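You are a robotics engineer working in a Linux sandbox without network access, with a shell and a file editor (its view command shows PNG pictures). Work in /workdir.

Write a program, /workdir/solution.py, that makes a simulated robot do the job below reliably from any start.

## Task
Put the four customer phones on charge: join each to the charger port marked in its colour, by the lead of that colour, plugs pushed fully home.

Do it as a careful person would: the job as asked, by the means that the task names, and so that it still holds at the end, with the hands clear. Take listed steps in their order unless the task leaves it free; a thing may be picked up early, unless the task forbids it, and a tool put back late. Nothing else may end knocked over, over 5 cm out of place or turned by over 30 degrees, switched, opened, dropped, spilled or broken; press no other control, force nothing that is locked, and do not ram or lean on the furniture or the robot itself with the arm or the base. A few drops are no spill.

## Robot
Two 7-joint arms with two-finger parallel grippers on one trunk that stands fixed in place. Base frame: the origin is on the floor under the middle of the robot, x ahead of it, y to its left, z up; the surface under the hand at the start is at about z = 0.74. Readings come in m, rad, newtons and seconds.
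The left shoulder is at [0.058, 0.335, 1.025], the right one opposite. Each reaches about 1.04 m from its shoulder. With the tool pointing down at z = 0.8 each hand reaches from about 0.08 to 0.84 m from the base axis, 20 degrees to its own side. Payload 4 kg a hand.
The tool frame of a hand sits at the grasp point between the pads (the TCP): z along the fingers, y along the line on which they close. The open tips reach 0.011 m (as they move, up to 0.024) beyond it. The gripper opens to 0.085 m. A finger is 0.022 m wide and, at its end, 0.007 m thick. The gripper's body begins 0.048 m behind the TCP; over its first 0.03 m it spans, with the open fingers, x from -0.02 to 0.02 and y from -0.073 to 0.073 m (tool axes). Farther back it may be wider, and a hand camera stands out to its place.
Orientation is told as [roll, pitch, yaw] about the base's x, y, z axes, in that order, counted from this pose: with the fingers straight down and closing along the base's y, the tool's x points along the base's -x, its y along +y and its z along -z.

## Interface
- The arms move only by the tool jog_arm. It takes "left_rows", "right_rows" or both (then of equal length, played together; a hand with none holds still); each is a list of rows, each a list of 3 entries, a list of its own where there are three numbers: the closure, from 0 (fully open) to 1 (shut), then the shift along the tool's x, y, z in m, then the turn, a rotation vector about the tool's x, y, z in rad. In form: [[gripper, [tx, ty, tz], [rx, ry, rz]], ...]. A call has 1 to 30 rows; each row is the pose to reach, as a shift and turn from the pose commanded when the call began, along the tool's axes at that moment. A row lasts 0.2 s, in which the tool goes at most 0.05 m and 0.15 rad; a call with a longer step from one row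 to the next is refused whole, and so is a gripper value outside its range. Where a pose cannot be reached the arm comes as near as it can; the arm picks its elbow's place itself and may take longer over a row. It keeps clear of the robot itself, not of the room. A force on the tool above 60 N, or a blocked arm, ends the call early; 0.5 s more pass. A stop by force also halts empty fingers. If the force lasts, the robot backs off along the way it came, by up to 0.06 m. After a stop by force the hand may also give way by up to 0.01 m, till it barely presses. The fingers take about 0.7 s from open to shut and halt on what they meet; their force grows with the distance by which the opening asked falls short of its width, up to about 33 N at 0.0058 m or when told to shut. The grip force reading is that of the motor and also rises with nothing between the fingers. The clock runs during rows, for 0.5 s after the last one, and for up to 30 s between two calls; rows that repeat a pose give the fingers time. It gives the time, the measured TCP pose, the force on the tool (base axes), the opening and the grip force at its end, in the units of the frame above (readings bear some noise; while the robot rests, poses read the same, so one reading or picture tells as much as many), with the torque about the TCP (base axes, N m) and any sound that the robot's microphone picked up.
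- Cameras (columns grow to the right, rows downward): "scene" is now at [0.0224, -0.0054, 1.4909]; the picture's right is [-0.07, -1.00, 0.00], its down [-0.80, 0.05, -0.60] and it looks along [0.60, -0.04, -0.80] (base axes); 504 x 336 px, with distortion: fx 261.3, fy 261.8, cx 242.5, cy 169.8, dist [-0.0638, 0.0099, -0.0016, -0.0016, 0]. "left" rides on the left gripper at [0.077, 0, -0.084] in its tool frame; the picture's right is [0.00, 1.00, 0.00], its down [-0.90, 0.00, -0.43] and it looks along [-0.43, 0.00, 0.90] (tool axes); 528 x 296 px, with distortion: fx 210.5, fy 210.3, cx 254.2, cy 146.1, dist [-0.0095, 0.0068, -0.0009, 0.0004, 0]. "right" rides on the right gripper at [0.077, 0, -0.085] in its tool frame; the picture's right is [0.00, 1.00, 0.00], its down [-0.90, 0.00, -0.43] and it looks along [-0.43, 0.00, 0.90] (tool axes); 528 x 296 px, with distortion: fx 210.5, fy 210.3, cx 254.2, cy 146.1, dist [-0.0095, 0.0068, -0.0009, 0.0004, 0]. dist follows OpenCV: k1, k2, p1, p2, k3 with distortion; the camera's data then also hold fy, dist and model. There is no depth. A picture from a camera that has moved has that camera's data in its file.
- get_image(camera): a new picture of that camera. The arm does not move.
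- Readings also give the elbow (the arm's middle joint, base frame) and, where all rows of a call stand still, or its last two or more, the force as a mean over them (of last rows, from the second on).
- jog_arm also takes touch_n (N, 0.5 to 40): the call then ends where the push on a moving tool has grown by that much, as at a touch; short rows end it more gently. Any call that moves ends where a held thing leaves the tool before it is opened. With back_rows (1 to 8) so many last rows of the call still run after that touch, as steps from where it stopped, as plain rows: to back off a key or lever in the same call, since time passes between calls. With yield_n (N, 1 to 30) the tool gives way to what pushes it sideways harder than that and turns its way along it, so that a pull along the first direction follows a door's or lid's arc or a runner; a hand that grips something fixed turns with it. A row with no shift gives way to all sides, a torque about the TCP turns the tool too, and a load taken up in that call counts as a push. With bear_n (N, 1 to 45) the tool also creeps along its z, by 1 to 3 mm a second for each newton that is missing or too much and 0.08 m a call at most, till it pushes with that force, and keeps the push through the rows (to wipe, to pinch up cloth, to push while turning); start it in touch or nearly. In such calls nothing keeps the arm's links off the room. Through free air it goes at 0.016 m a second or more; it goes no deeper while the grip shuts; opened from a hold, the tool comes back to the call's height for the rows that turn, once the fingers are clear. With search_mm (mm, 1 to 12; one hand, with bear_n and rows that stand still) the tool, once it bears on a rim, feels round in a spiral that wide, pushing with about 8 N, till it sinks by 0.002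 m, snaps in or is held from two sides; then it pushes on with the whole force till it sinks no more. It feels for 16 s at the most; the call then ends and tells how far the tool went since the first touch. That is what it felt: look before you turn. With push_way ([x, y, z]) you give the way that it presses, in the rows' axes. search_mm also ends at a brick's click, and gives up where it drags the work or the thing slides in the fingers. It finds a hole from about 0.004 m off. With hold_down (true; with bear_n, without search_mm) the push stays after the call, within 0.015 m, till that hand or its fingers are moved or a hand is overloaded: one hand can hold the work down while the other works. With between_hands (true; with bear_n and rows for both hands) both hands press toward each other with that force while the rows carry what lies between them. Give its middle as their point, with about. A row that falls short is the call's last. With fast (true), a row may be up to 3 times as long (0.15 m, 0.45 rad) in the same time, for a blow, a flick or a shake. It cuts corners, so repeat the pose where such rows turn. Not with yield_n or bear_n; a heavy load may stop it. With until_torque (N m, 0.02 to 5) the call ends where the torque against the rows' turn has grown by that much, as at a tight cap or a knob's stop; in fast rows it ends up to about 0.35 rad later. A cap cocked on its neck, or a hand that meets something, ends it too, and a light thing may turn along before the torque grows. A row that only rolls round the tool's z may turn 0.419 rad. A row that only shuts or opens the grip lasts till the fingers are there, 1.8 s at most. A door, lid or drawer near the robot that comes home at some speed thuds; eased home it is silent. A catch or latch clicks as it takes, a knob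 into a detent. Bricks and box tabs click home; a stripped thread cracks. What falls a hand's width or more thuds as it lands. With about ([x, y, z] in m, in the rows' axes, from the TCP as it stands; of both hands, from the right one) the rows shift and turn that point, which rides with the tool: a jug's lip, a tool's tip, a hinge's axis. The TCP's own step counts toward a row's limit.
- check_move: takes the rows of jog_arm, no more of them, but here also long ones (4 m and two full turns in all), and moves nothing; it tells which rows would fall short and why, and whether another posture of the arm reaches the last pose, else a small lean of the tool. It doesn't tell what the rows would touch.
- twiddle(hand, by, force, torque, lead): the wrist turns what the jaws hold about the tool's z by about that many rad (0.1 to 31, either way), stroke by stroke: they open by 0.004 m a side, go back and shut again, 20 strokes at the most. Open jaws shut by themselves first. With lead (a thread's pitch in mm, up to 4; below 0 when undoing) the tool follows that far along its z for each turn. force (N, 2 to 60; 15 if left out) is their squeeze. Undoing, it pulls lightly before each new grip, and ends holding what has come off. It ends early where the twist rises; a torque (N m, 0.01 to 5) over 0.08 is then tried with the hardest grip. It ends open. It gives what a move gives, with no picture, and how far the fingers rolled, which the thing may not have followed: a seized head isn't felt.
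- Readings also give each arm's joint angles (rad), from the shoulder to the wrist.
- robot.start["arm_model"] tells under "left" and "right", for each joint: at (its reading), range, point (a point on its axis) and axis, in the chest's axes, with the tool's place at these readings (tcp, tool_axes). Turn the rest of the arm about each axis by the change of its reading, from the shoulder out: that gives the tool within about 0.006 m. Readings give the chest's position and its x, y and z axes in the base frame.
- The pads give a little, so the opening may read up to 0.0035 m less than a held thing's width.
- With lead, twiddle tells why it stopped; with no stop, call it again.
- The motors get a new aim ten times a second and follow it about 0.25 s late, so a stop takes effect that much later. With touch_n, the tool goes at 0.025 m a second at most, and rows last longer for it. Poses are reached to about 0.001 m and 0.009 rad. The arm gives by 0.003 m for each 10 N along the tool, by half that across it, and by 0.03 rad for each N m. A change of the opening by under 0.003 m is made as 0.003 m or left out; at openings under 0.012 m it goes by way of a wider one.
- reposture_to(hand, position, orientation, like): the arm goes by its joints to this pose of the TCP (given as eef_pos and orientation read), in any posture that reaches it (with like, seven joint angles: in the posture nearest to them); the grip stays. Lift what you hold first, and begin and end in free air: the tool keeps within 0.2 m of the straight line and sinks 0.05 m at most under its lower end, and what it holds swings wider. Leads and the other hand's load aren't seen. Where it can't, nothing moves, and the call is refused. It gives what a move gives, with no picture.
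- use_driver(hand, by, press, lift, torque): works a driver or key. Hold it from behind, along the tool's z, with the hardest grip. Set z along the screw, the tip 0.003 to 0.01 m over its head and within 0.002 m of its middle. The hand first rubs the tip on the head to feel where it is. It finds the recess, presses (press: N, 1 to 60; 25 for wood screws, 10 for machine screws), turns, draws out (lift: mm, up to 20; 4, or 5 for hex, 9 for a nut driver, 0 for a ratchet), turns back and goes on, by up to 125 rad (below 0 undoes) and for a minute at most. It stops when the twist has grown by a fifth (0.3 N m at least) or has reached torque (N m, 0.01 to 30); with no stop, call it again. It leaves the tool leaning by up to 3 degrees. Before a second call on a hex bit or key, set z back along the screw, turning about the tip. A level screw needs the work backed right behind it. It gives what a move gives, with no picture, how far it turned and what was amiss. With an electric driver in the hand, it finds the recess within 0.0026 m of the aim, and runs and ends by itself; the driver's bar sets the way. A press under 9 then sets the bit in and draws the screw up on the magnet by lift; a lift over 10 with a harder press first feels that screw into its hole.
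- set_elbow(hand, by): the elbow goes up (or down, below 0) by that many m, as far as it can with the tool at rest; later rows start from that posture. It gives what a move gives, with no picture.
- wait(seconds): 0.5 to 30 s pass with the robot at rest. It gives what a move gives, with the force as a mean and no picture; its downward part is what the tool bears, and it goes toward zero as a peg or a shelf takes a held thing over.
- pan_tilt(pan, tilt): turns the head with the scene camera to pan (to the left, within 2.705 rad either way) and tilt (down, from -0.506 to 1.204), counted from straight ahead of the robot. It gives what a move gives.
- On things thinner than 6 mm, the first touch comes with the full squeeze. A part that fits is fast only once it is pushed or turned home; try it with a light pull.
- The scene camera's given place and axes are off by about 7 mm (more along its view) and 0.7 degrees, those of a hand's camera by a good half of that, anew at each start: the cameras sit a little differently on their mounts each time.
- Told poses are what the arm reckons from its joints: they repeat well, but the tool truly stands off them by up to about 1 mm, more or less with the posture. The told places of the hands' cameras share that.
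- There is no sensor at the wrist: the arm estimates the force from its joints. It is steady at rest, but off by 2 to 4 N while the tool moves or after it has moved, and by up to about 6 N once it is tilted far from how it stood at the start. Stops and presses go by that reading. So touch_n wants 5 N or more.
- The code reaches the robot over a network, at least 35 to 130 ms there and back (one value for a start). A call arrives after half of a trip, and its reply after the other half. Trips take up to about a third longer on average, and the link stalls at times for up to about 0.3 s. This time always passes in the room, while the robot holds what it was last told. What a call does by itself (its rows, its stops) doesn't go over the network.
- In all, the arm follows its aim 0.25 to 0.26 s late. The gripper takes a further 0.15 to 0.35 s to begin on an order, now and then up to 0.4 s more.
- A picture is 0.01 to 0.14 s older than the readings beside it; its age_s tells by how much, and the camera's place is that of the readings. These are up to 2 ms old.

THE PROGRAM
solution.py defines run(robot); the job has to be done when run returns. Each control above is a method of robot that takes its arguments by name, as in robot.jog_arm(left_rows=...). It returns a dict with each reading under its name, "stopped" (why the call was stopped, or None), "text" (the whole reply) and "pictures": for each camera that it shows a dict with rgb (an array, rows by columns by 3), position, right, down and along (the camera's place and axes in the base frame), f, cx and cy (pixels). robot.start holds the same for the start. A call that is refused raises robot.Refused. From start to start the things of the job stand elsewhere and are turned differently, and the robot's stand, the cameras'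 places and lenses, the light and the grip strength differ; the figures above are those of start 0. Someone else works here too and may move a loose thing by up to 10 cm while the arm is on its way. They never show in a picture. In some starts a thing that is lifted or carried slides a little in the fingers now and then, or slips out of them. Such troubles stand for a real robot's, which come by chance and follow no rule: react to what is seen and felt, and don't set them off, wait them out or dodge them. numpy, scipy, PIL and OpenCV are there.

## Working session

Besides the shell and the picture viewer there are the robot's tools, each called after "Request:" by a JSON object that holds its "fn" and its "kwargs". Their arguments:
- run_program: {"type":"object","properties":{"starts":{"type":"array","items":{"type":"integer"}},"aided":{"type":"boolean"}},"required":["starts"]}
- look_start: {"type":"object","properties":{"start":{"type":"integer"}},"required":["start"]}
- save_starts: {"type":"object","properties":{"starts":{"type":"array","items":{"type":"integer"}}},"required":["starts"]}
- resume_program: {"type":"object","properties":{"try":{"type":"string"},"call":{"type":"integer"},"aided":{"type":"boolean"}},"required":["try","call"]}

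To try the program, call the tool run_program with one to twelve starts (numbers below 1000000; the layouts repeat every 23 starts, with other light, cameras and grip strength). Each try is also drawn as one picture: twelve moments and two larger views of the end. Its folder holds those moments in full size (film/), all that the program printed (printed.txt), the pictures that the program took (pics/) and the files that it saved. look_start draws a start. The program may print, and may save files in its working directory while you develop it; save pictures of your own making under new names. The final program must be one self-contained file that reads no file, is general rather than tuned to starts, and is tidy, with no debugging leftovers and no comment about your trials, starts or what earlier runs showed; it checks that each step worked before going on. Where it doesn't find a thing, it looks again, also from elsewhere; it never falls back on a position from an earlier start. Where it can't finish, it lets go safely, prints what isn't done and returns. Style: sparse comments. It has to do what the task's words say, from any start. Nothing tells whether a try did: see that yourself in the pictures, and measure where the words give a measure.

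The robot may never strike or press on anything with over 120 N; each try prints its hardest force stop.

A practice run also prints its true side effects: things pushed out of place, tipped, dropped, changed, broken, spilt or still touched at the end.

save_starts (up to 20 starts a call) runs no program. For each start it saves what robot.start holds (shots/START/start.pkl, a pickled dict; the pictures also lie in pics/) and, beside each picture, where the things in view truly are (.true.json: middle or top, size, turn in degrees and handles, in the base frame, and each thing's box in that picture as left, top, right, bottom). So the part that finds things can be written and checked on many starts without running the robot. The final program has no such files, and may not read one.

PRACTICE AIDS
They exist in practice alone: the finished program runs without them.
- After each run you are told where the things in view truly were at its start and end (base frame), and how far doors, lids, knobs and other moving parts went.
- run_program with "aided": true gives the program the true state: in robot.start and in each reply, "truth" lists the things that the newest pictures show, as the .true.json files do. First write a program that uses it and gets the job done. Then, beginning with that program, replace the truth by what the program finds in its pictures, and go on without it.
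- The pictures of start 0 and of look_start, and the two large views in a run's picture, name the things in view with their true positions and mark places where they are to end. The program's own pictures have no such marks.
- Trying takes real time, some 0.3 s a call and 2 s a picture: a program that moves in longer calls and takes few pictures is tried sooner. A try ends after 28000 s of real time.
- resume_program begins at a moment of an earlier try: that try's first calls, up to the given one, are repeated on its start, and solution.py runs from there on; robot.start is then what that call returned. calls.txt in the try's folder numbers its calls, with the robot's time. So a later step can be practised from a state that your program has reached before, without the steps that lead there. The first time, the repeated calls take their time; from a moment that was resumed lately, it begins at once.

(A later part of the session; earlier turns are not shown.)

```bash
cd /workdir && ls && wc -l src/*.py && cat src/a_head.py src/b_view.py
```

```text
base.py
e1.py
e10.py
e2.py
e3.py
e4.py
e5.py
e6.py
e7.py
e8.py
e9.py
mounts.pkl
pics
runs
shots
solution.py
src
start0
t1.py
t2.py
t3.py
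t4.py
t5.py
t6.py
t7.py
t8.py
t9.py
tools.py
v
   52 src/a_head.py
  196 src/b_view.py
  171 src/c_plug.py
   92 src/d_hand.py
  249 src/e_job.py
   48 src/z_dev.py
  808 total
"""Puts four phones on charge: each lead goes from the charger port of its colour to its phone."""
import itertools
from collections import namedtuple

import cv2
import numpy as np
from scipy import ndimage
from scipy.optimize import least_squares
from scipy.spatial.transform import Rotation

# hue (degrees) and saturation under white light
COLOURS = {'red': (3, 0.73), 'yellow': (48, 0.80), 'green': (132, 0.58), 'blue': (220, 0.68)}

Shape = namedtuple('Shape', 'length width height nose')
SHAPES = {'wide': Shape(0.026, 0.016, 0.008, 0.009),
          'small': Shape(0.022, 0.0124, 0.0065, 0.006),
          'pin': Shape(0.024, 0.009, 0.009, 0.014)}

TABLE_Z = 0.74
CAMERA_IN_TOOL = np.array([0.077, 0.0, -0.084])
FINGER_REACH = 0.024
FULL_GAP = 0.085
LEAN = -0.35  # the fingers' forward lean at a plug, which lets each hand reach across
GRIP_SETBACK = 0.014  # from a plug's shoulder back to the middle of the fingertips
HOVER = 0.055
UP = np.array([0.0, 0.0, 1.0])


def unit(v):
    return np.asarray(v, float) / np.linalg.norm(v)


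def ahead(yaw):
    return np.array([np.cos(yaw), np.sin(yaw), 0.0])


def leftward(yaw):
    return np.array([-np.sin(yaw), np.cos(yaw), 0.0])


def wrap(angle):
    return (angle + np.pi) % (2 * np.pi) - np.pi


def turned(roll=0.0, pitch=0.0, yaw=0.0):
    return Rotation.from_euler('xyz', [roll, pitch, yaw]).as_matrix()


def tool_axes(roll=0.0, pitch=0.0, yaw=0.0):
    return turned(roll, pitch, yaw) @ np.diag([-1.0, 1.0, -1.0])


class View:
    """A hand camera's picture, with the pose of the camera and the amount of each colour in each pixel."""

    def __init__(self, picture, mount):
        self.told_place = np.array(picture['position'], float)
        u, _, vt = np.linalg.svd(np.array([picture['right'], picture['down'], picture['along']], float).T)
        self.told_axes = u @ vt
        self.focal = np.array([picture['f'], picture.get('fy', picture['f'])])
        self.centre = np.array([picture['cx'], picture['cy']])
        self.dist = np.array(picture.get('dist', np.zeros(5)), float)
        self.remount(mount)
        rgb = self.balanced(picture['rgb'].astype(np.float32) / 255)
        hue, saturation, self.value = cv2.split(cv2.cvtColor(rgb, cv2.COLOR_RGB2HSV))
        self.vividness = saturation * self.value
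        self.cover, self.chroma, self.hidden = {}, {}, {}
        for colour, (own_hue, own_saturation) in COLOURS.items():
            off = np.abs((hue - own_hue + 180) % 360 - 180)
            fit = np.clip((15 - off) / 5 if colour in ('red', 'yellow') else (32 - off) / 12, 0, 1)
            self.chroma[colour] = chroma = fit * self.vividness
            pure = fit * saturation / own_saturation * np.clip((self.vividness - 0.03) / 0.04, 0, 1)
            near_chroma, near_pure = (cv2.dilate(image, np.ones((5, 5))) for image in (chroma, pure))
            blend = chroma / (near_chroma + 1e-3) * np.clip((near_pure - 0.35) / 0.25, 0, 1)
            self.cover[colour] = np.maximum(blend, np.clip((pure - 0.75) / 0.2, 0, 1) * (blend > 0.45))

    @staticmethod
    def balanced(rgb):
        gain = np.ones(3, np.float32)
        for limit in (0.35, 0.15, 0.1):
            top, low = (rgb * gain).max(2), (rgb * gain).min(2)
            grey = rgb[(top > 0.2) & (top < 0.95) & (top - low < limit * top)]
            if len(grey) > 500:
                gain = 1 / np.median(grey / grey.mean(1, keepdims=True), 0)
        return rgb * gain

    def foreign(self, colour):
        """Pixels where another lead may hide this one."""
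        if colour not in self.hidden:
            others = np.max([self.cover[other] for other in COLOURS if other != colour], 0)
            self.hidden[colour] = ndimage.binary_dilation(others > 0.4) & (self.cover[colour] < 0.6)
        return self.hidden[colour]

    def remount(self, mount):
        self.place = self.told_place + self.told_axes @ mount[:3]
        self.axes = self.told_axes @ Rotation.from_rotvec(mount[3:]).as_matrix()

    def pixel(self, points):
        q = (np.asarray(points, float) - self.place) @ self.axes
        depth = np.maximum(q[..., 2], 1e-3)
        x, y = np.clip(q[..., 0] / depth, -3, 3), np.clip(q[..., 1] / depth, -3, 3)
        k1, k2, p1, p2, k3 = self.dist
        r2 = np.minimum(x * x + y * y, 3)
        gain = 1 + r2 * (k1 + r2 * (k2 + r2 * k3))
        return np.stack([x * gain + 2 * p1 * x * y + p2 * (r2 + 2 * x * x),
                         y * gain + 2 * p2 * x * y + p1 * (r2 + 2 * y * y)], -1) * self.focal + self.centre

    def shows(self, points, margin=4, below=0.08):
        """Whether points are in the picture and short of the part that the fingers reach into."""
        u, v = np.moveaxis(self.pixel(points), -1, 0)
        columns = self.value.shape[1]
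        return (u > margin) & (u < columns - margin) & (v > margin) & (v < self.centre[1] + below * self.focal[1])

    def sample(self, image, points):
        uv = self.pixel(points).astype(np.float32)
        return cv2.remap(image, uv[..., 0], uv[..., 1], cv2.INTER_LINEAR)


def grid(origin, first, second, first_steps, second_steps):
    return origin + first_steps[:, None, None] * first + second_steps[None, :, None] * second


def blobs(mask):
    count, labels = cv2.connectedComponents(mask.astype(np.uint8))
    return [np.nonzero(labels == k) for k in range(1, count)]


def opened(mask, rows, columns):
    return cv2.morphologyEx(mask.astype(np.uint8), cv2.MORPH_OPEN, np.ones((rows, columns), np.uint8))


def find_marks(view):
    """The charger's four colour marks: one blob of each colour, evenly spaced on a line."""
    plane = grid(np.array([0, 0, TABLE_Z + 0.03]), ahead(0), leftward(0),
                 np.arange(0.3, 0.95, 0.002), np.arange(-0.6, 0.6, 0.002))
    choices = []
    for colour in COLOURS:
        found = blobs(opened(view.sample(view.cover[colour], plane) > 0.5, 5, 9))
        choices.append([plane[b].mean(0) for b in found if 0.0003 < len(b[0]) * 0.002 ** 2 < 0.002][:8])
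    best, least = None, 0.004
    for marks in itertools.product(*choices):
        row = np.array(sorted(marks, key=lambda p: p[1]))
        step = (row[3] - row[0]) / 3
        error = np.abs(row - row[0] - np.arange(4)[:, None] * step).max()
        if 0.04 < step[1] < 0.09 and error < least:
            best, least = dict(zip(COLOURS, marks)), error
    return best


def facing(points):
    """The heading that looks square at a row of points."""
    points = np.array(list(points))
    return -np.arctan(np.polyfit(points[:, 1], points[:, 0], 1)[0])


def find_phone(view, colour, middle, yaw):
    """Length and middle of the nearest long edge of that colour behind the charger."""
    plane = grid(np.array([*middle[:2], TABLE_Z + 0.057]), ahead(yaw), leftward(yaw),
                 np.arange(0.025, 0.15, 0.001), np.arange(-0.3, 0.3, 0.001))
    edges = blobs(opened(view.sample(view.cover[colour], plane) > 0.6, 4, 35))
    if not edges:
        return 0, None
    rows, columns = min(edges, key=lambda b: b[0].min())
    return np.ptp(columns), plane[int(rows.mean()), (columns.min() + columns.max()) // 2]


def find_hole(view, colour, guess, yaw, within):
    """Middle and width of the dark opening in a coloured upright face near the guess, or None."""
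    step = 0.00025
    plane = grid(guess, UP, leftward(yaw), np.arange(-within - 0.008, within + 0.008, step),
                 np.arange(-within - 0.03, within + 0.03, step))
    chroma, vividness = (ndimage.gaussian_filter(view.sample(image, plane), 1.5)
                         for image in (view.chroma[colour], view.vividness))
    face = ndimage.grey_closing(chroma, size=(1, int(0.024 / step)))
    dip = (face - vividness) / np.maximum(face, np.maximum(0.06, 0.6 * ndimage.maximum_filter(face, (17, 1))))
    off = np.abs(plane - guess).max(2)
    strength = ndimage.gaussian_filter(dip, (5, 8)) * np.clip(1.3 - off / within, 0, 1) ** 0.5
    peak = np.unravel_index(np.argmax(strength), dip.shape)
    if strength[peak] < 0.2:
        return None
    level = 0.5 * ndimage.gaussian_filter(dip, 2)[peak]
    labels = ndimage.label(dip > level)[0]
    hole = np.nonzero(labels == labels[peak])
    height, width = np.ptp(hole[0]) * step, np.ptp(hole[1]) * step
    if not labels[peak] or not (0.002 < height < 0.011 and 0.003 < width < 0.019):
        return None
    return np.average(plane[hole], 0, dip[hole] - level), width


def find_fingertip(backlit, expected, outward):
    """Pixel of an open finger's inner corner, in a picture where only the fingers are dark."""
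    u0, v0 = np.round(expected - 24).astype(int)
    patch = backlit[v0:v0 + 48, u0:u0 + 48]
    dark, bright = np.percentile(patch, [5, 70])
    ink = np.clip((bright - patch) / (bright - dark), 0, 1)
    finger = max(blobs(ink > 0.6), key=lambda b: len(b[0]))
    top = finger[0].min()
    inner = (outward * finger[1][finger[0] == top + 3]).min() * outward
    if bright < 2 * dark or not (6 < top < 38 and 8 < inner < 40):
        return None

    def edge(profile):
        level = (profile[:2].mean() + profile[-2:].mean()) / 2
        k = max(1, np.argmax(profile > level))
        return k - (profile[k] - level) / (profile[k] - profile[k - 1])

    row = top - 5 + edge(ink[top - 5:top + 6, inner + outward * np.arange(2, 5)].mean(1))
    across = inner + outward * np.arange(-5, 6)
    column = np.interp(row + 5, range(top + 2, top + 9), [edge(ink[r, across]) for r in range(top + 2, top + 9)])
    return np.array([u0 + inner + outward * (column - 5), v0 + row])


def calibrate(views, guesses, yaw, fingertips):
    """Fits the camera's true mounting together with the ports' places. fingertips are as in the last view."""
    ports, mount = dict(guesses), np.zeros(6)
    backlit = np.sort([view.value for view in views], 0)[-2]
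    for within in (0.015, 0.008, 0.005):
        tips = [(tip, find_fingertip(backlit, views[-1].pixel(tip), outward))
                for tip, outward in zip(fingertips, (1, -1))]
        tips = [(tip, uv) for tip, uv in tips if uv is not None]
        sightings = {key: [] for key in ports}
        for (key, place), view in itertools.product(ports.items(), views):
            if view.shows(place, 20, 0.35) and unit(place - view.place) @ ahead(yaw) > 0.45:
                hole = find_hole(view, key[0], place, yaw, within)
                if hole:
                    sightings[key].append((view, view.pixel(hole[0]), hole[1]))
        keys = [key for key in ports if len(sightings[key]) >= 3]
        if len(keys) < 3:
            return None

        def misfit(x):
            for view in views:
                view.remount(x[:6])
            errors = [(view.pixel(x[6 + 3 * k:9 + 3 * k]) - uv) / 0.4
                      for k, key in enumerate(keys) for view, uv, _ in sightings[key]]
            errors += [(views[-1].pixel(tip) - uv) / 0.25 for tip, uv in tips]
            return np.concatenate(errors + [x[:3] / 0.008, x[3:6] / 0.014])

        x = np.concatenate([mount] + [ports[key] for key in keys])
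        for loss, scale in (('soft_l1', 4), ('cauchy', 2)):
            x = least_squares(misfit, x, x_scale=0.001, loss=loss, f_scale=scale, max_nfev=40).x
        errors = np.abs(misfit(x))
        mount = x[:6]
        ports.update(zip(keys, x[6:].reshape(-1, 3)))
    widths = {key: np.median([width for _, _, width in sightings[key]]) for key in keys}
    return mount, {key: ports[key] for key in keys}, widths, np.median(errors)
```

```bash
cd /workdir && cat src/c_plug.py src/d_hand.py
```

```text
CORNERS = np.array(list(itertools.product((-0.5, 0.5), repeat=3)))

ROUNDING = np.array([0.0004, 0.0005, 0.0012])
TAIL = np.array([(x, radius * np.cos(a), radius * np.sin(a))
                 for x, radius in ((0, 0.0033), (-0.012, 0.0016)) for a in np.arange(8) * np.pi / 4])


class Plug:
    """A plug's body: pose is its middle, then roll, pitch and heading; the nose points along its x."""

    def __init__(self, colour, kind, pose, misfit=0.0):
        self.colour, self.kind, self.pose, self.misfit = colour, kind, np.array(pose, float), misfit
        self.shape = SHAPES[kind]
        self.place, self.yaw = self.pose[:3], wrap(self.pose[5])
        self.axes = turned(*self.pose[3:])

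    def point(self, forward, left=0.0):
        return self.place + np.multiply.outer(forward, self.axes[:, 0]) + np.multiply.outer(left, leftward(self.yaw))

    def outline(self, view, pixels):
        """Signed distance of pixels from the outline of the body, and from that of its tail."""
        distances = []
        for box in (CORNERS * (self.shape[:3] - ROUNDING), TAIL - [self.shape.length / 2, 0, 0]):
            uv = view.pixel(self.place + box @ self.axes.T)
            uv = uv[cv2.convexHull(uv.astype(np.float32), returnPoints=False)[:, 0]]
            normal = (np.roll(uv, -1, 0) - uv) @ [[0, -1], [1, 0]]
            normal /= np.linalg.norm(normal, axis=1, keepdims=True) + 1e-9
            distances.append((pixels @ normal.T - (uv * normal).sum(1)).max(1))
        return distances

    def window(self, view, margin=0.004):
        """Pixels round the body, how much of the plug's colour they hold and how far they can be trusted."""
        scale = view.focal[0] / ((self.place - view.place) @ view.axes[:, 2])
        reach = np.arange(-int(0.035 * scale), int(0.035 * scale))
        pixels = np.stack(np.meshgrid(reach, reach), -1).reshape(-1, 2) + view.pixel(self.place).astype(int)
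        pixels = pixels[((pixels >= 0) & (pixels < view.value.shape[::-1])).all(1)]
        pixels = pixels[self.outline(view, pixels)[0] < margin * scale + 1]
        u, v = pixels.T
        return pixels, view.cover[self.colour][v, u], 1.0 - view.foreign(self.colour)[v, u]

    def fitted(self, views, slack):
        """The pose that best explains the views; slack says how far each part of the pose may stray."""
        slack = np.array(slack)
        free = np.flatnonzero(slack)
        x = np.zeros(len(free))

        def posed(x):
            pose = self.pose.copy()
            pose[free] += x * slack[free]
            return Plug(self.colour, self.kind, pose)

        def errors(x):
            trial = posed(x)
            drawn = [0.5 - 0.5 * np.tanh(np.minimum(*trial.outline(view, pixels)) / 1.5)
                     for view, pixels, _, _ in windows]
            return np.concatenate([(d - cover) * trust for d, (_, _, cover, trust) in zip(drawn, windows)] + [0.3 * x])

        for _ in range(2):
            windows = [(view, *posed(x).window(view)) for view in views]
            x = least_squares(errors, x, loss='soft_l1', f_scale=0.3, max_nfev=15, ftol=1e-3).x
        plug = posed(x)
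        plug.misfit = np.sum(errors(x) ** 2) / max(1, sum((cover * trust).sum() for _, _, cover, trust in windows))
        return plug


class TableMap:
    """The table from above, a millimetre a cell, with the amount of each colour on it."""

    def __init__(self, views, station, table_z):
        self.views, self.station, self.table_z = views, station, table_z
        self.origin = np.array([*station.middle[:2], table_z + 0.003]) + station.axes @ [-0.3, -0.4, 0]
        plane = grid(self.origin, station.axes[:, 0], station.axes[:, 1],
                     np.arange(380) * 0.001, np.arange(800) * 0.001)
        on_table = station.room(plane) > 0.002
        weights = [view.shows(plane) * on_table / np.linalg.norm(plane - view.place, axis=2) ** 4 for view in views]
        self.seen = sum(weights) > 0
        self.cover, self.anywhere = {}, {}
        for colour in COLOURS:
            layers = [view.sample(view.cover[colour], plane) for view in views]
            self.cover[colour] = sum(w * layer for w, layer in zip(weights, layers)) / (sum(weights) + 1e-9)
            self.anywhere[colour] = np.max([(w > 0) * layer for w, layer in zip(weights, layers)], 0) > 0.45

    def at(self, layer, points):
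        cells = np.rint((points - self.origin) @ self.station.axes[:, :2] / 0.001).astype(int)
        return layer[np.clip(cells[..., 0], 0, layer.shape[0] - 1), np.clip(cells[..., 1], 0, layer.shape[1] - 1)]

    def freedom(self, lifted=None):
        """Distance from each cell to the nearest thing, leaving out a lead that will be lifted."""
        taken = np.any([self.anywhere[colour] for colour in COLOURS if colour != lifted], 0)
        return ndimage.distance_transform_edt(self.seen & ~opened(taken, 2, 2).astype(bool)) * 0.001

    def lies_on(self, upper, lower):
        """Whether one lead runs unbroken across another."""
        if upper == lower:
            return False
        mine, theirs = ((self.cover[a] > 0.35) & (self.cover[a] > self.cover[b])
                        for a, b in ((upper, lower), (lower, upper)))
        near = [ndimage.distance_transform_edt(~mask) for mask in (mine, theirs)]
        zones, count = ndimage.label(np.maximum(*near) < 9)
        return any(len(blobs(theirs & (zones == k))) > len(blobs(mine & (zones == k))) > 0 for k in range(1, count + 1))

    def crowding(self, plug):
        """The share of the fingers' room at a plug that is taken by other things."""
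        half = plug.shape.width / 2
        sides = np.arange(half + 0.001, half + 0.0125, 0.001)
        forward, left = np.meshgrid(np.arange(-0.015, 0.0085, 0.001), np.r_[-sides, -half / 2, 0, half / 2, sides])
        spots = plug.point(forward, left) * [1, 1, 0] + (self.table_z + 0.003) * UP
        taken = np.any([self.at(self.cover[colour], spots) > 0.4 for colour in COLOURS if colour != plug.colour], 0)
        taken |= (self.at(self.cover[plug.colour], spots) > 0.5) & (np.abs(left) > half + 0.004)
        return np.mean(taken | (self.station.room(spots) < 0.004))

    def candidates(self, colour, count=4):
        """Places and headings where a thin cable ends in a thick body."""
        cover = self.cover[colour]
        thick = ndimage.distance_transform_edt(cover > 0.4)[::2, ::2]
        cells = np.argwhere((thick > 2.9) & (thick < 13)) * 2
        places = self.origin + cells * 0.001 @ self.station.axes[:, :2].T
        inside = [(x, y) for x in range(-10, 11, 4) for y in (-3, 0, 3)] + [(x, 0) for x in range(-26, -11, 2)]
        outside = ([(x, y) for x in (19, 22, 25) for y in range(-6, 7, 3)]
                   + [(x, y) for x in range(-12, 13, 6) for y in (-14, 14)]
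                   + [(x, y) for x in (-20, -23, -26) for y in (-7, 7)])
        headings = np.radians(np.arange(0, 360, 8))
        scores = np.zeros((len(places), len(headings)))
        for k, yaw in enumerate(headings):
            for sign, spots in ((1, inside), (-1, outside)):
                offsets = np.array(spots) * 0.001 @ [ahead(yaw), leftward(yaw)]
                scores[:, k] += sign * self.at(cover, places[:, None] + offsets).mean(1)
        found = []
        while len(found) < count and scores.size and scores.max() > 0.35:
            i, k = np.unravel_index(np.argmax(scores), scores.shape)
            found.append((places[i], headings[k]))
            scores[np.linalg.norm(places - places[i], axis=1) < 0.016] = 0
        return found

    def plugs(self, colour, kinds):
        """The loose plugs of one lead, by kind."""
        trials = []
        for place, yaw in self.candidates(colour) if kinds else ():
            views = sorted((view for view in self.views if view.shows(place, 12)),
                           key=lambda view: np.linalg.norm(view.place - place))[:3]
            for kind, on_edge in itertools.product(kinds, (False, True)):
                if views and not (on_edge and kind == 'pin'):
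                    z = self.table_z + (SHAPES[kind].width if on_edge else SHAPES[kind].height) / 2
                    guess = Plug(colour, kind, [*place[:2], z, on_edge * np.pi / 2, 0, yaw])
                    trials.append(guess.fitted(views, [0.005, 0.005, 0.0003, 0, 0, 0.2]))
        found = {}
        for plug in sorted(trials, key=lambda plug: plug.misfit):
            if (plug.misfit < 0.09 and plug.kind not in found
                    and all(np.linalg.norm(plug.place - other.place) > 0.009 for other in found.values())):
                found[plug.kind] = plug
        return found


class Station:
    """Where the charger and the phones' shelf stand."""

    def __init__(self, ports):
        sockets = np.array([ports[colour, 'charger'] for colour in COLOURS])
        phones = np.array([ports[colour, 'phone'] for colour in COLOURS])
        self.middle, self.yaw = sockets.mean(0), facing(sockets)
        self.axes = turned(yaw=self.yaw)
        sockets, phones = ((row - self.middle) @ self.axes for row in (sockets, phones))
        self.blocks = [(0, sockets[:, 1].min() - 0.044, sockets[:, 1].max() + 0.044),
                       (phones[:, 0].min() - 0.012, phones[:, 1].min() - 0.05, phones[:, 1].max() + 0.05)]

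    def room(self, points):
        """How far points on the table are from the charger and the shelf."""
        x, y, _ = np.moveaxis((points - self.middle) @ self.axes, -1, 0)
        return np.min([np.max([front - x, right - y, y - left], 0) for front, right, left in self.blocks], 0)


class Trouble(Exception):
    """A step did not go as planned."""


class Rig:
    """The robot, its newest readings and its two hands."""

    def __init__(self, robot):
        self.robot, self.reading = robot, robot.start
        self.sounds = []
        self.hands = [Hand(self, 'left', 1), Hand(self, 'right', -1)]

    def jog(self, rows, **options):
        longest = max(len(own) for own in rows.values())
        rows = {hand.side + '_rows': own + own[-1:] * (longest - len(own)) for hand, own in rows.items()}
        self.reading = self.robot.jog_arm(**rows, **options)
        self.sounds += [line for line in self.reading['text'].splitlines() if line.startswith('heard')]
        return self.reading['stopped']

    def heard(self, sound):
        return sum(line.count(sound) for line in self.sounds)

    def move(self, goals, speed=0.22, **options):
        """Takes hands to their (place, angles) together, easing in and out. Tells why it stopped, if it did."""
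        starts = {hand: np.r_[hand.place, hand.angles] for hand in goals}
        ways = {hand: np.r_[goal] - starts[hand] for hand, goal in goals.items()}
        count = int(max(max(np.linalg.norm(way[:3]) / (0.2 * speed), np.abs(way[3:]).sum() / 0.13)
                        for way in ways.values()) * 1.34) + 1
        pace = np.clip(np.minimum(np.arange(count) + 0.5, count - 0.5 - np.arange(count)) * 4 / count, 0, 1)
        shares = [*np.cumsum(pace) / pace.sum(), 1]
        for first in range(0, len(shares), 26):
            stopped = self.jog({hand: [hand.row(*np.split(starts[hand] + share * way, 2))
                                       for share in shares[first:first + 26]] for hand, way in ways.items()}, **options)
            if stopped:
                return stopped


class Hand:
    def __init__(self, rig, side, sign):
        self.rig, self.side, self.sign = rig, side, sign
        self.opening, self.mount, self.table_z, self.ports = FULL_GAP, np.zeros(6), TABLE_Z, {}

    place = property(lambda self: np.array(self.rig.reading[self.side + '_eef_pos'], float))
    angles = property(lambda self: np.array(self.rig.reading[self.side + '_orientation'], float))
    axes = property(lambda self: tool_axes(*self.angles))
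    gap = property(lambda self: self.rig.reading[self.side + '_finger_gap'])

    def row(self, place, angles):
        turn = Rotation.from_matrix(self.axes.T @ tool_axes(*angles)).as_rotvec()
        return [1 - self.opening / FULL_GAP, ((place - self.place) @ self.axes).tolist(), turn.tolist()]

    def still(self, count=1):
        return [[1 - self.opening / FULL_GAP, [0, 0, 0], [0, 0, 0]]] * count

    def reaches(self, *poses):
        reply = self.rig.robot.check_move(**{self.side + '_rows': [self.row(*pose) for pose in poses]})
        return 'short' not in reply['text']

    def move(self, place, angles=None, speed=0.22, within=None):
        angles = self.angles if angles is None else angles
        for _ in range(3):
            stopped = self.rig.move({self: (place, angles)}, speed)
            if stopped:
                raise Trouble(f'the {self.side} hand was stopped: {stopped}')
            if within is None or np.linalg.norm(self.place - place) < within:
                return

    def feel(self, place, force=8):
        """Goes gently toward a place and tells whether something stopped the hand."""
        return bool(self.rig.move({self: (place, self.angles)}, 0.015, touch_n=force))

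    def press(self, way, force, rows=2, **options):
        return self.rig.jog({self: self.still(rows)}, bear_n=force, push_way=(way @ self.axes).tolist(), **options)

    def open(self, gap):
        self.opening = gap
        self.rig.jog({self: self.still()})

    def look(self):
        return View(self.rig.robot.get_image(camera=self.side)['pictures'][self.side], self.mount)

    def aimed(self, camera, angles):
        """The pose that puts this hand's camera at a place."""
        return camera - tool_axes(*angles) @ CAMERA_IN_TOOL, angles

    def over(self, point, pitch, yaw, clearance=0.0008):
        """The pose with the fingertips just off the table, on both sides of a point."""
        place = point + FINGER_REACH * np.sin(pitch) * ahead(yaw)
        place[2] = self.table_z + clearance + FINGER_REACH * np.cos(pitch) + 0.0123 * abs(np.sin(pitch))
        return place, np.array([0, pitch, yaw])
```

```bash
cd /workdir && cat src/e_job.py src/z_dev.py; cat tools.py
```

```text
class Grasp:
    """How a plug sits in a hand."""

    def __init__(self, plug, place, angles):
        self.plug, self.pitch = plug, plug.pose[4] - angles[1]
        self.offset = (plug.place - place) @ tool_axes(*angles) * [1, 0, 1]

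    def plug_at(self, place, angles):
        return Plug(self.plug.colour, self.plug.kind,
                    [*place + tool_axes(*angles) @ self.offset, 0, angles[1] + self.pitch, angles[2]])

    def pose_for(self, nose, yaw):
        """The hand's pose that holds the plug level with the tip of its nose at a place."""
        angles = np.array([0, -self.pitch, yaw])
        body = nose - (self.plug.shape.length / 2 + self.plug.shape.nose) * ahead(yaw)
        return body - tool_axes(*angles) @ self.offset, angles


class Job:
    def __init__(self, robot):
        self.rig = Rig(robot)
        self.hands = self.rig.hands
        self.todo = {(colour, end) for colour in COLOURS for end in ('charger', 'phone')}
        self.setbacks = dict.fromkeys(self.todo, 0)
        self.station, self.kinds = None, {}

    # ---- finding things

    def park_pose(self, hand):
        return np.array([0.45, 0.37 * hand.sign, 0.97]), np.array([0, LEAN, 0])

    def make_way_for(self, hand):
        other = self.hands[self.hands[0] is hand]
        place, angles = self.park_pose(other)
        if np.linalg.norm(other.place - place) > 0.02:
            other.move(place, angles)

    def find_ports_roughly(self):
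        for x, y, z, pitch in ((0.58, 0, 0.94, -0.3), (0.55, 0.1, 0.96, -0.4), (0.55, -0.1, 0.96, -0.4),
                               (0.5, 0, 1.0, -0.2), (0.64, 0, 0.98, -0.5)):
            self.rig.move({hand: ([x, y + 0.14 * hand.sign, z], [0, pitch, 0]) for hand in self.hands})
            views = [hand.look() for hand in self.hands]
            rows = [marks for marks in map(find_marks, views) if marks]
            if not rows:
                continue
            marks, guesses = rows[0], {}
            middle, yaw = np.mean(list(marks.values()), 0), facing(marks.values())
            for colour in COLOURS:
                guesses[colour, 'charger'] = marks[colour] - 0.012 * ahead(yaw) - 0.011 * UP
                length, edge = max((find_phone(view, colour, middle, yaw) for view in views), key=lambda f: f[0])
                if length:
                    guesses[colour, 'phone'] = edge - 0.006 * ahead(yaw)
            if len(guesses) == 8:
                return guesses
        raise Trouble('the charger and the four phones were not found')

    def measure_ports(self, hand, guesses):
        """Looks at the ports from many sides, which also shows how the hand's camera really sits."""
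        self.make_way_for(hand)
        station, views = Station(guesses), []
        for shift in (0, 0.025, -0.025):
            for back, side, height, pitch, yaw in ((0.11, 0.11, 0.105, -0.7, 0), (0.1, 0.1, 0.11, -0.65, -0.5),
                                                   (0.13, 0.03, 0.09, -0.9, 0), (0.11, -0.1, 0.105, -0.7, 0),
                                                   (0.1, -0.04, 0.11, -0.65, 0.45), (0.11, 0, 0.105, -0.7, 0),
                                                   (0.1, 0.05, 0.135, -0.4, 0)):
                camera = station.middle + station.axes @ [-back, side * hand.sign + shift, height]
                hand.move(*hand.aimed(camera, [0, pitch, station.yaw + yaw * hand.sign]), within=0.002)
                views.append(hand.look())
            tips = [hand.place + hand.axes @ [0.0079, side * hand.gap / 2, 0.0115] for side in (1, -1)]
            result = calibrate(views, guesses, station.yaw, tips)
            if result and len(result[1]) == 8 and result[3] < 1:
                hand.mount, hand.ports, widths, _ = result
                for colour in COLOURS:
                    self.kinds[colour, 'charger'] = 'wide'
                    self.kinds[colour, 'phone'] = 'small' if widths[colour, 'phone'] > 0.008 else 'pin'
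                return
        raise Trouble('the ports could not be made out')

    def survey(self, shift=(0, 0, 0)):
        views = []
        for back, side in ((0.105, 0.15), (0.19, 0.135)):
            goals = {hand: hand.aimed(self.station.middle + [-back, side * hand.sign, 0.25] + shift, [0, -0.05, 0])
                     for hand in self.hands}
            self.rig.move(goals)
            self.rig.move(goals)
            views += [hand.look() for hand in self.hands]
        return TableMap(views, self.station, np.mean([hand.table_z for hand in self.hands]))

    def feel_table(self, hand, table):
        self.make_way_for(hand)
        spots = grid(self.station.middle, self.station.axes[:, 0], self.station.axes[:, 1],
                     np.arange(-0.17, -0.04, 0.01), np.arange(0.0, 0.22, 0.01) * hand.sign).reshape(-1, 3)
        place, angles = hand.over(spots[np.argmax(table.at(table.freedom(), spots))], LEAN, 0, 0)
        hand.opening = 0.02
        hand.move(place + 0.06 * UP, angles)
        hand.move(place + 0.012 * UP, angles, 0.1)
        if not hand.feel(place - 0.012 * UP, 6):
            raise Trouble('the table was not felt')
        hand.table_z += hand.place[2] - place[2]
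        self.withdraw(hand)

    # ---- handling plugs

    def key(self, plug):
        return plug.colour, 'charger' if plug.kind == 'wide' else 'phone'

    def grip_pose(self, hand, plug, pitch=LEAN):
        return hand.over(plug.point(plug.shape.length / 2 - GRIP_SETBACK), pitch, plug.yaw)

    def hand_for(self, plug):
        port = self.hands[0].ports[self.key(plug)]
        for hand in sorted(self.hands, key=lambda hand: -hand.sign * (plug.place[1] + port[1])):
            place, angles = self.grip_pose(hand, plug)
            seated = Grasp(plug, place, angles).pose_for(port + 0.025 * ahead(self.station.yaw), self.station.yaw)
            if hand.reaches((place + HOVER * UP, angles), (place, angles), (seated[0] + 0.02 * UP, seated[1])):
                return hand

    def pick(self, hand, plug):
        self.make_way_for(hand)
        place, angles = self.grip_pose(hand, plug)
        hand.opening = plug.shape.width + 0.008
        hand.move(place + 0.12 * UP, angles)
        views = []
        for height in (HOVER, 0.02):
            hand.move(place + height * UP, angles, 0.12, within=0.002)
            views.append(hand.look())
            level = Plug(plug.colour, plug.kind, [*plug.place[:2], hand.table_z + plug.shape.height / 2, 0, 0, plug.yaw])
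            plug = level.fitted(views[-1:], [0.005, 0.005, 0, 0, 0, 0.2])
            if plug.misfit > 0.1:
                raise Trouble(f'the {plug.colour} plug is not where it was')
            place, angles = self.grip_pose(hand, plug)
        self.dev('hover', hand, plug, views)
        hand.move(place + 0.011 * UP, angles, 0.06, within=0.0008)
        if hand.feel(place) and hand.place[2] > place[2] + 0.001:
            raise Trouble(f'something lies in the way at the {plug.colour} plug')
        hand.open(0)
        if abs(hand.gap - plug.shape.width) > 0.0012:
            raise Trouble(f'the {plug.colour} plug was not gripped cleanly')
        grasp = Grasp(plug, hand.place, hand.angles)
        self.dev('gripped', hand, grasp)
        return grasp

    def holds(self, hand, grasp):
        if hand.gap < grasp.plug.shape.width - 0.004:
            raise Trouble(f'the {grasp.plug.colour} plug slipped out')

    def landing(self, table, key):
        """Where to lower a hanging lead, from its port, so that the free plug comes to lie in the open."""
        port, other = (self.hands[0].ports[key[0], end] for end in sorted(('charger', 'phone'), key=key[1].__ne__))
        freedom = table.freedom(key[0])
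        back, side = np.meshgrid(np.arange(0.09, 0.16, 0.005), np.arange(-0.15, 0.151, 0.005), indexing='ij')
        spots = grid(self.station.middle + (port - self.station.middle) @ self.station.axes[:, 1] * self.station.axes[:, 1],
                     -self.station.axes[:, 0], self.station.axes[:, 1], back[:, 0], side[0])
        worth = (np.minimum(table.at(freedom, spots), 0.035) - 0.3 * np.maximum(0, 0.055 - np.abs(side))
                 - 0.08 * np.linalg.norm(spots - (port + other) / 2, axis=2))
        return spots[np.unravel_index(np.argmax(worth), worth.shape)]

    def lay_out(self, hand, grasp, spot):
        """Lifts the whole lead clear of the others and lowers its free end on to a spot."""
        nose_up = np.array([0, LEAN - 0.7, self.station.yaw])
        top = hand.table_z + 0.375
        hand.move(hand.place + 0.04 * UP, speed=0.1)
        hand.move(np.array([np.clip(hand.place[0], 0.56, 0.62), hand.place[1], top]), nose_up, 0.15)
        self.holds(hand, grasp)
        above = spot + 0.025 * ahead(self.station.yaw)
        hand.move(np.array([*above[:2], top]), nose_up, 0.1)
        self.holds(hand, grasp)
        hand.move(np.array([*above[:2], hand.table_z + 0.19]), nose_up, 0.09)

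    def insert(self, hand, grasp):
        key, yaw = self.key(grasp.plug), self.station.yaw
        port = hand.ports[key]
        hand.move(*grasp.pose_for(port - 0.04 * ahead(yaw) + 0.035 * UP, yaw), 0.1)
        self.holds(hand, grasp)
        hand.move(*grasp.pose_for(port - 0.04 * ahead(yaw), yaw), 0.1)
        self.dev('staged', hand, grasp)
        hand.move(*grasp.pose_for(port - 0.005 * ahead(yaw), yaw), 0.06, within=0.0005)
        self.dev('front', hand, grasp)
        snaps = self.rig.heard('snap')
        hand.press(ahead(yaw), 26, search_mm=3)
        self.dev('pushed', hand, grasp)
        if self.rig.heard('snap') > snaps:
            self.todo.discard(key)
        hand.open(grasp.plug.shape.width + 0.01)
        self.withdraw(hand)

    def withdraw(self, hand):
        hand.move(hand.place - 0.05 * hand.axes[:, 2], speed=0.1)
        hand.opening = FULL_GAP
        hand.move(np.array([*hand.place[:2], hand.table_z + 0.17]))

    def connect(self, hand, plug, table):
        key = self.key(plug)
        first = sum(colour == plug.colour for colour, _ in self.todo) == 2
        grasp = self.pick(hand, plug)
        if first:
            spot = self.landing(table, key)
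            self.dev('lay', hand, grasp, spot)
            self.lay_out(hand, grasp, spot)
        else:
            hand.move(hand.place + 0.075 * UP, speed=0.1)
        self.insert(hand, grasp)

    def cost(self, plug, table):
        loose = [colour for colour in COLOURS if (colour, 'charger') in self.todo and (colour, 'phone') in self.todo]
        return (3 * table.crowding(plug) + 0.5 * sum(table.lies_on(other, plug.colour) for other in loose)
                + (plug.colour in loose) + 2 * abs(plug.place[1] - self.station.middle[1])
                + 0.2 * (plug.kind != 'wide') + 0.3 * self.setbacks[self.key(plug)])

    def step(self, table):
        plugs = [plug for colour in COLOURS for plug in
                 table.plugs(colour, [self.kinds[key] for key in self.todo if key[0] == colour]).values()]
        plug = min(plugs, key=lambda plug: self.cost(plug, table))
        self.dev('choose', plugs, plug, table)
        hand = self.hand_for(plug)
        self.setbacks[self.key(plug)] += 1
        if not hand:
            raise Trouble('no hand')
        try:
            self.connect(hand, plug, table)
        except Trouble as trouble:
            print(trouble)
            hand.open(0.03)
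            self.withdraw(hand)

    def work(self):
        guesses = self.find_ports_roughly()
        for hand in self.hands:
            self.measure_ports(hand, guesses)
            guesses = hand.ports
            hand.move(*self.park_pose(hand))
        self.station = Station(guesses)
        table = self.survey()
        for hand in self.hands:
            self.feel_table(hand, table)
        self.dev('ready')
        for _ in range(11):
            if not self.todo:
                break
            self.step(self.survey())


def run(robot):
    job = Job(robot)
    try:
        job.work()
    except Trouble as trouble:
        print(trouble)
    job.dev('end')


import pickle as _pk
np.set_printoptions(precision=1, suppress=True, linewidth=200)
_OFF = dict(wide=-.0005, small=.001, pin=-.003); _truth = {}; _log = []
_look = Hand.look
def _look2(self):
    r = self.rig.robot.get_image(camera=self.side)
    for t in r.get('truth') or []: _truth[t['name']] = t
    v = View(r['pictures'][self.side], self.mount); v.pic = r['pictures'][self.side]
    return v
Hand.look = _look2
def _true(c, k):
    t = _truth.get(f'{c} {k} plug')
    if not t: return None
    yaw = np.radians(t['yaw'] + 90); p = Plug(c, k, [*t['centre'], 0, np.radians(90 - t['tilt']), yaw])
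    return Plug(c, k, [*p.point(_OFF[k]), *p.pose[3:]])
def _diff(a, b):
    if a is None or b is None: return '-'
    return '%s p%.0f' % ((a.place - b.place) @ turned(yaw=b.yaw) * 1000, np.degrees(a.pose[4] - b.pose[4]))
def _dev(self, tag, *a):
    t = '%4.0f %s' % (self.rig.reading['time_s'], tag)
    if tag == 'ready': print(t, [(round(h.table_z, 4), h.ports['red', 'charger'] * 1000) for h in self.hands], self.kinds['red', 'phone'])
    if tag == 'choose':
        plugs, plug, table = a
        print(t, plug.colour, plug.kind, plug.place * 1000, 'yaw %.0f' % np.degrees(plug.yaw), 'edge' if plug.pose[3] else '', 'crowd %.2f' % table.crowding(plug), '|',
              ' '.join('%s%s:%.2f' % (p.colour[0], p.kind[0], self.cost(p, table)) for p in plugs))
        im = np.full(table.seen.shape + (3,), 90.) + 60 * table.seen[..., None]
        for c, bgr in dict(red=(0, 0, 255), yellow=(0, 255, 255), green=(0, 200, 0), blue=(255, 60, 0)).items():
            w = table.cover[c][..., None]; im = im * (1 - w) + w * np.array(bgr)
        im = im.astype(np.uint8)
        for p in plugs:
            q = [tuple(((x - table.origin) @ table.station.axes[:, :2] * 1000).astype(int)[::-1].tolist()) for x in (p.place, p.point(.025))]
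            cv2.line(im, *q, (255, 0, 255) if p is plug else (0, 0, 0), 1)
        cv2.imwrite('map%04d.png' % self.rig.reading['time_s'], im[::-1, ::-1][:-50, 70:-70])
    if tag == 'lay': print(t, a[2] * 1000)
    if tag == 'hover':
        hand, plug, views = a; q = plug.fitted(views, [.005, .005, .002, .1, .1, .2])
        print(t, hand.side, 'mis %.3f' % plug.misfit, 'true', _diff(_true(plug.colour, plug.kind), plug), 'free', _diff(q, plug))
    if tag in ('gripped', 'staged', 'front', 'pushed'):
        hand, g = a; _truth.pop(f'{g.plug.colour} {g.plug.kind} plug', None); v = hand.look(); e = g.plug_at(hand.place, hand.angles); tr = _true(e.colour, e.kind)
        f = e.fitted([v], [.002, .001, .002, 0, .1, 0])
        nose = (e.point(e.shape.length / 2 + e.shape.nose) - hand.ports[self.key(e)]) * 1000
        print(t, 'gap %.1f' % (hand.gap * 1000), 'true', _diff(tr, e), 'fit', _diff(f, e), 'mis %.3f' % f.misfit, *(['nose', nose] if tag in ('front', 'pushed') else []), *([self.rig.sounds[-1:], self.rig.reading['stopped']] if tag == 'pushed' else []))
        _log.append(dict(tag=tag, pic=v.pic, mount=hand.mount, e=(e.colour, e.kind, e.pose), tr=tr and tr.pose, port=hand.ports[self.key(e)]))
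    if tag == 'end':
        print(t, 'todo', self.todo); _pk.dump(_log, open('log.pkl', 'wb'))
Job.dev = _dev
import cv2, numpy as np, pickle, json, glob
def up(im, s, interp=cv2.INTER_CUBIC): return cv2.resize(im,None,fx=s,fy=s,interpolation=interp)
def sheet(files,out,cols=2,s=1.4,crop=None,rot=True,label=True):
    ims=[]
    for f in files:
        im=cv2.imread(f) if isinstance(f,str) else f
        if crop: im=im[crop[1]:crop[3],crop[0]:crop[2]]
        if rot and not(isinstance(f,str) and 'scene' in f): im=im[::-1,::-1]
        im=up(np.ascontiguousarray(im),s)
        if label and isinstance(f,str): cv2.putText(im,f.split('/')[-1][:-4],(3,14),0,0.5,(255,0,255),1)
        ims.append(im)
    h=max(i.shape[0] for i in ims); w=max(i.shape[1] for i in ims)
    ims=[cv2.copyMakeBorder(i,0,h-i.shape[0]+2,0,w-i.shape[1]+2,0) for i in ims]
    while len(ims)%cols: ims.append(ims[0]*0)
    cv2.imwrite(out,np.vstack([np.hstack(ims[i:i+cols]) for i in range(0,len(ims),cols)]))
class Cam:
    def __init__(s,d):
        s.p=np.array(d['position'],float); s.R=np.array([d['right'],d['down'],d['along']],float).T
        u,_,vt=np.linalg.svd(s.R); s.R=u@vt
        s.K=np.array([[d['f'],0,d['cx']],[0,d.get('fy',d['f']),d['cy']],[0,0,1.]]); s.D=np.array(d.get('dist',[0]*5),float)
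        s.rgb=d.get('rgb')
    def ray(s,uv):
        uv=np.asarray(uv,float); n=cv2.undistortPoints(uv.reshape(-1,1,2),s.K,s.D).reshape(-1,2)
        d=np.c_[n,np.ones(len(n))]@s.R.T; d/=np.linalg.norm(d,axis=1)[:,None]
        return d.reshape(uv.shape[:-1]+(3,))
    def pix(s,P):
        P=np.asarray(P,float); q=(P.reshape(-1,3)-s.p)@s.R
        return cv2.projectPoints(q,np.zeros(3),np.zeros(3),s.K,s.D)[0].reshape(P.shape[:-1]+(2,))
    def onz(s,uv,z):
        d=s.ray(uv); return s.p+d*((z-s.p[2])/d[...,2])[...,None]
def load(f):
    d=json.load(open(f[:-4]+'.json')); d['rgb']=cv2.imread(f)[:,:,::-1].copy(); return d
def tri(cams,uvs):
    A=np.zeros((3,3));b=np.zeros(3)
    for c,uv in zip(cams,uvs):
        d=c.ray(uv);M=np.eye(3)-np.outer(d,d);A+=M;b+=M@c.p
    P=np.linalg.solve(A,b)
    return P,[np.round(c.pix(P)-uv,1) for c,uv in zip(cams,uvs)]
def ortho(c,o,ex,ey,nx,ny,res):
    i,j=np.meshgrid(np.arange(nx),np.arange(ny))
    P=np.array(o)+i[...,None]*res*np.array(ex)+j[...,None]*res*np.array(ey)
    uv=c.pix(P).astype(np.float32)
    return cv2.remap(c.rgb,uv[...,0],uv[...,1],cv2.INTER_CUBIC)
def datasets():
    out={}
    for f in sorted(glob.glob('runs/01[78]_start*/data.pkl')):
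        out[int(f.split('start')[1].split('/')[0])]=pickle.load(open(f,'rb'))
    return out
```

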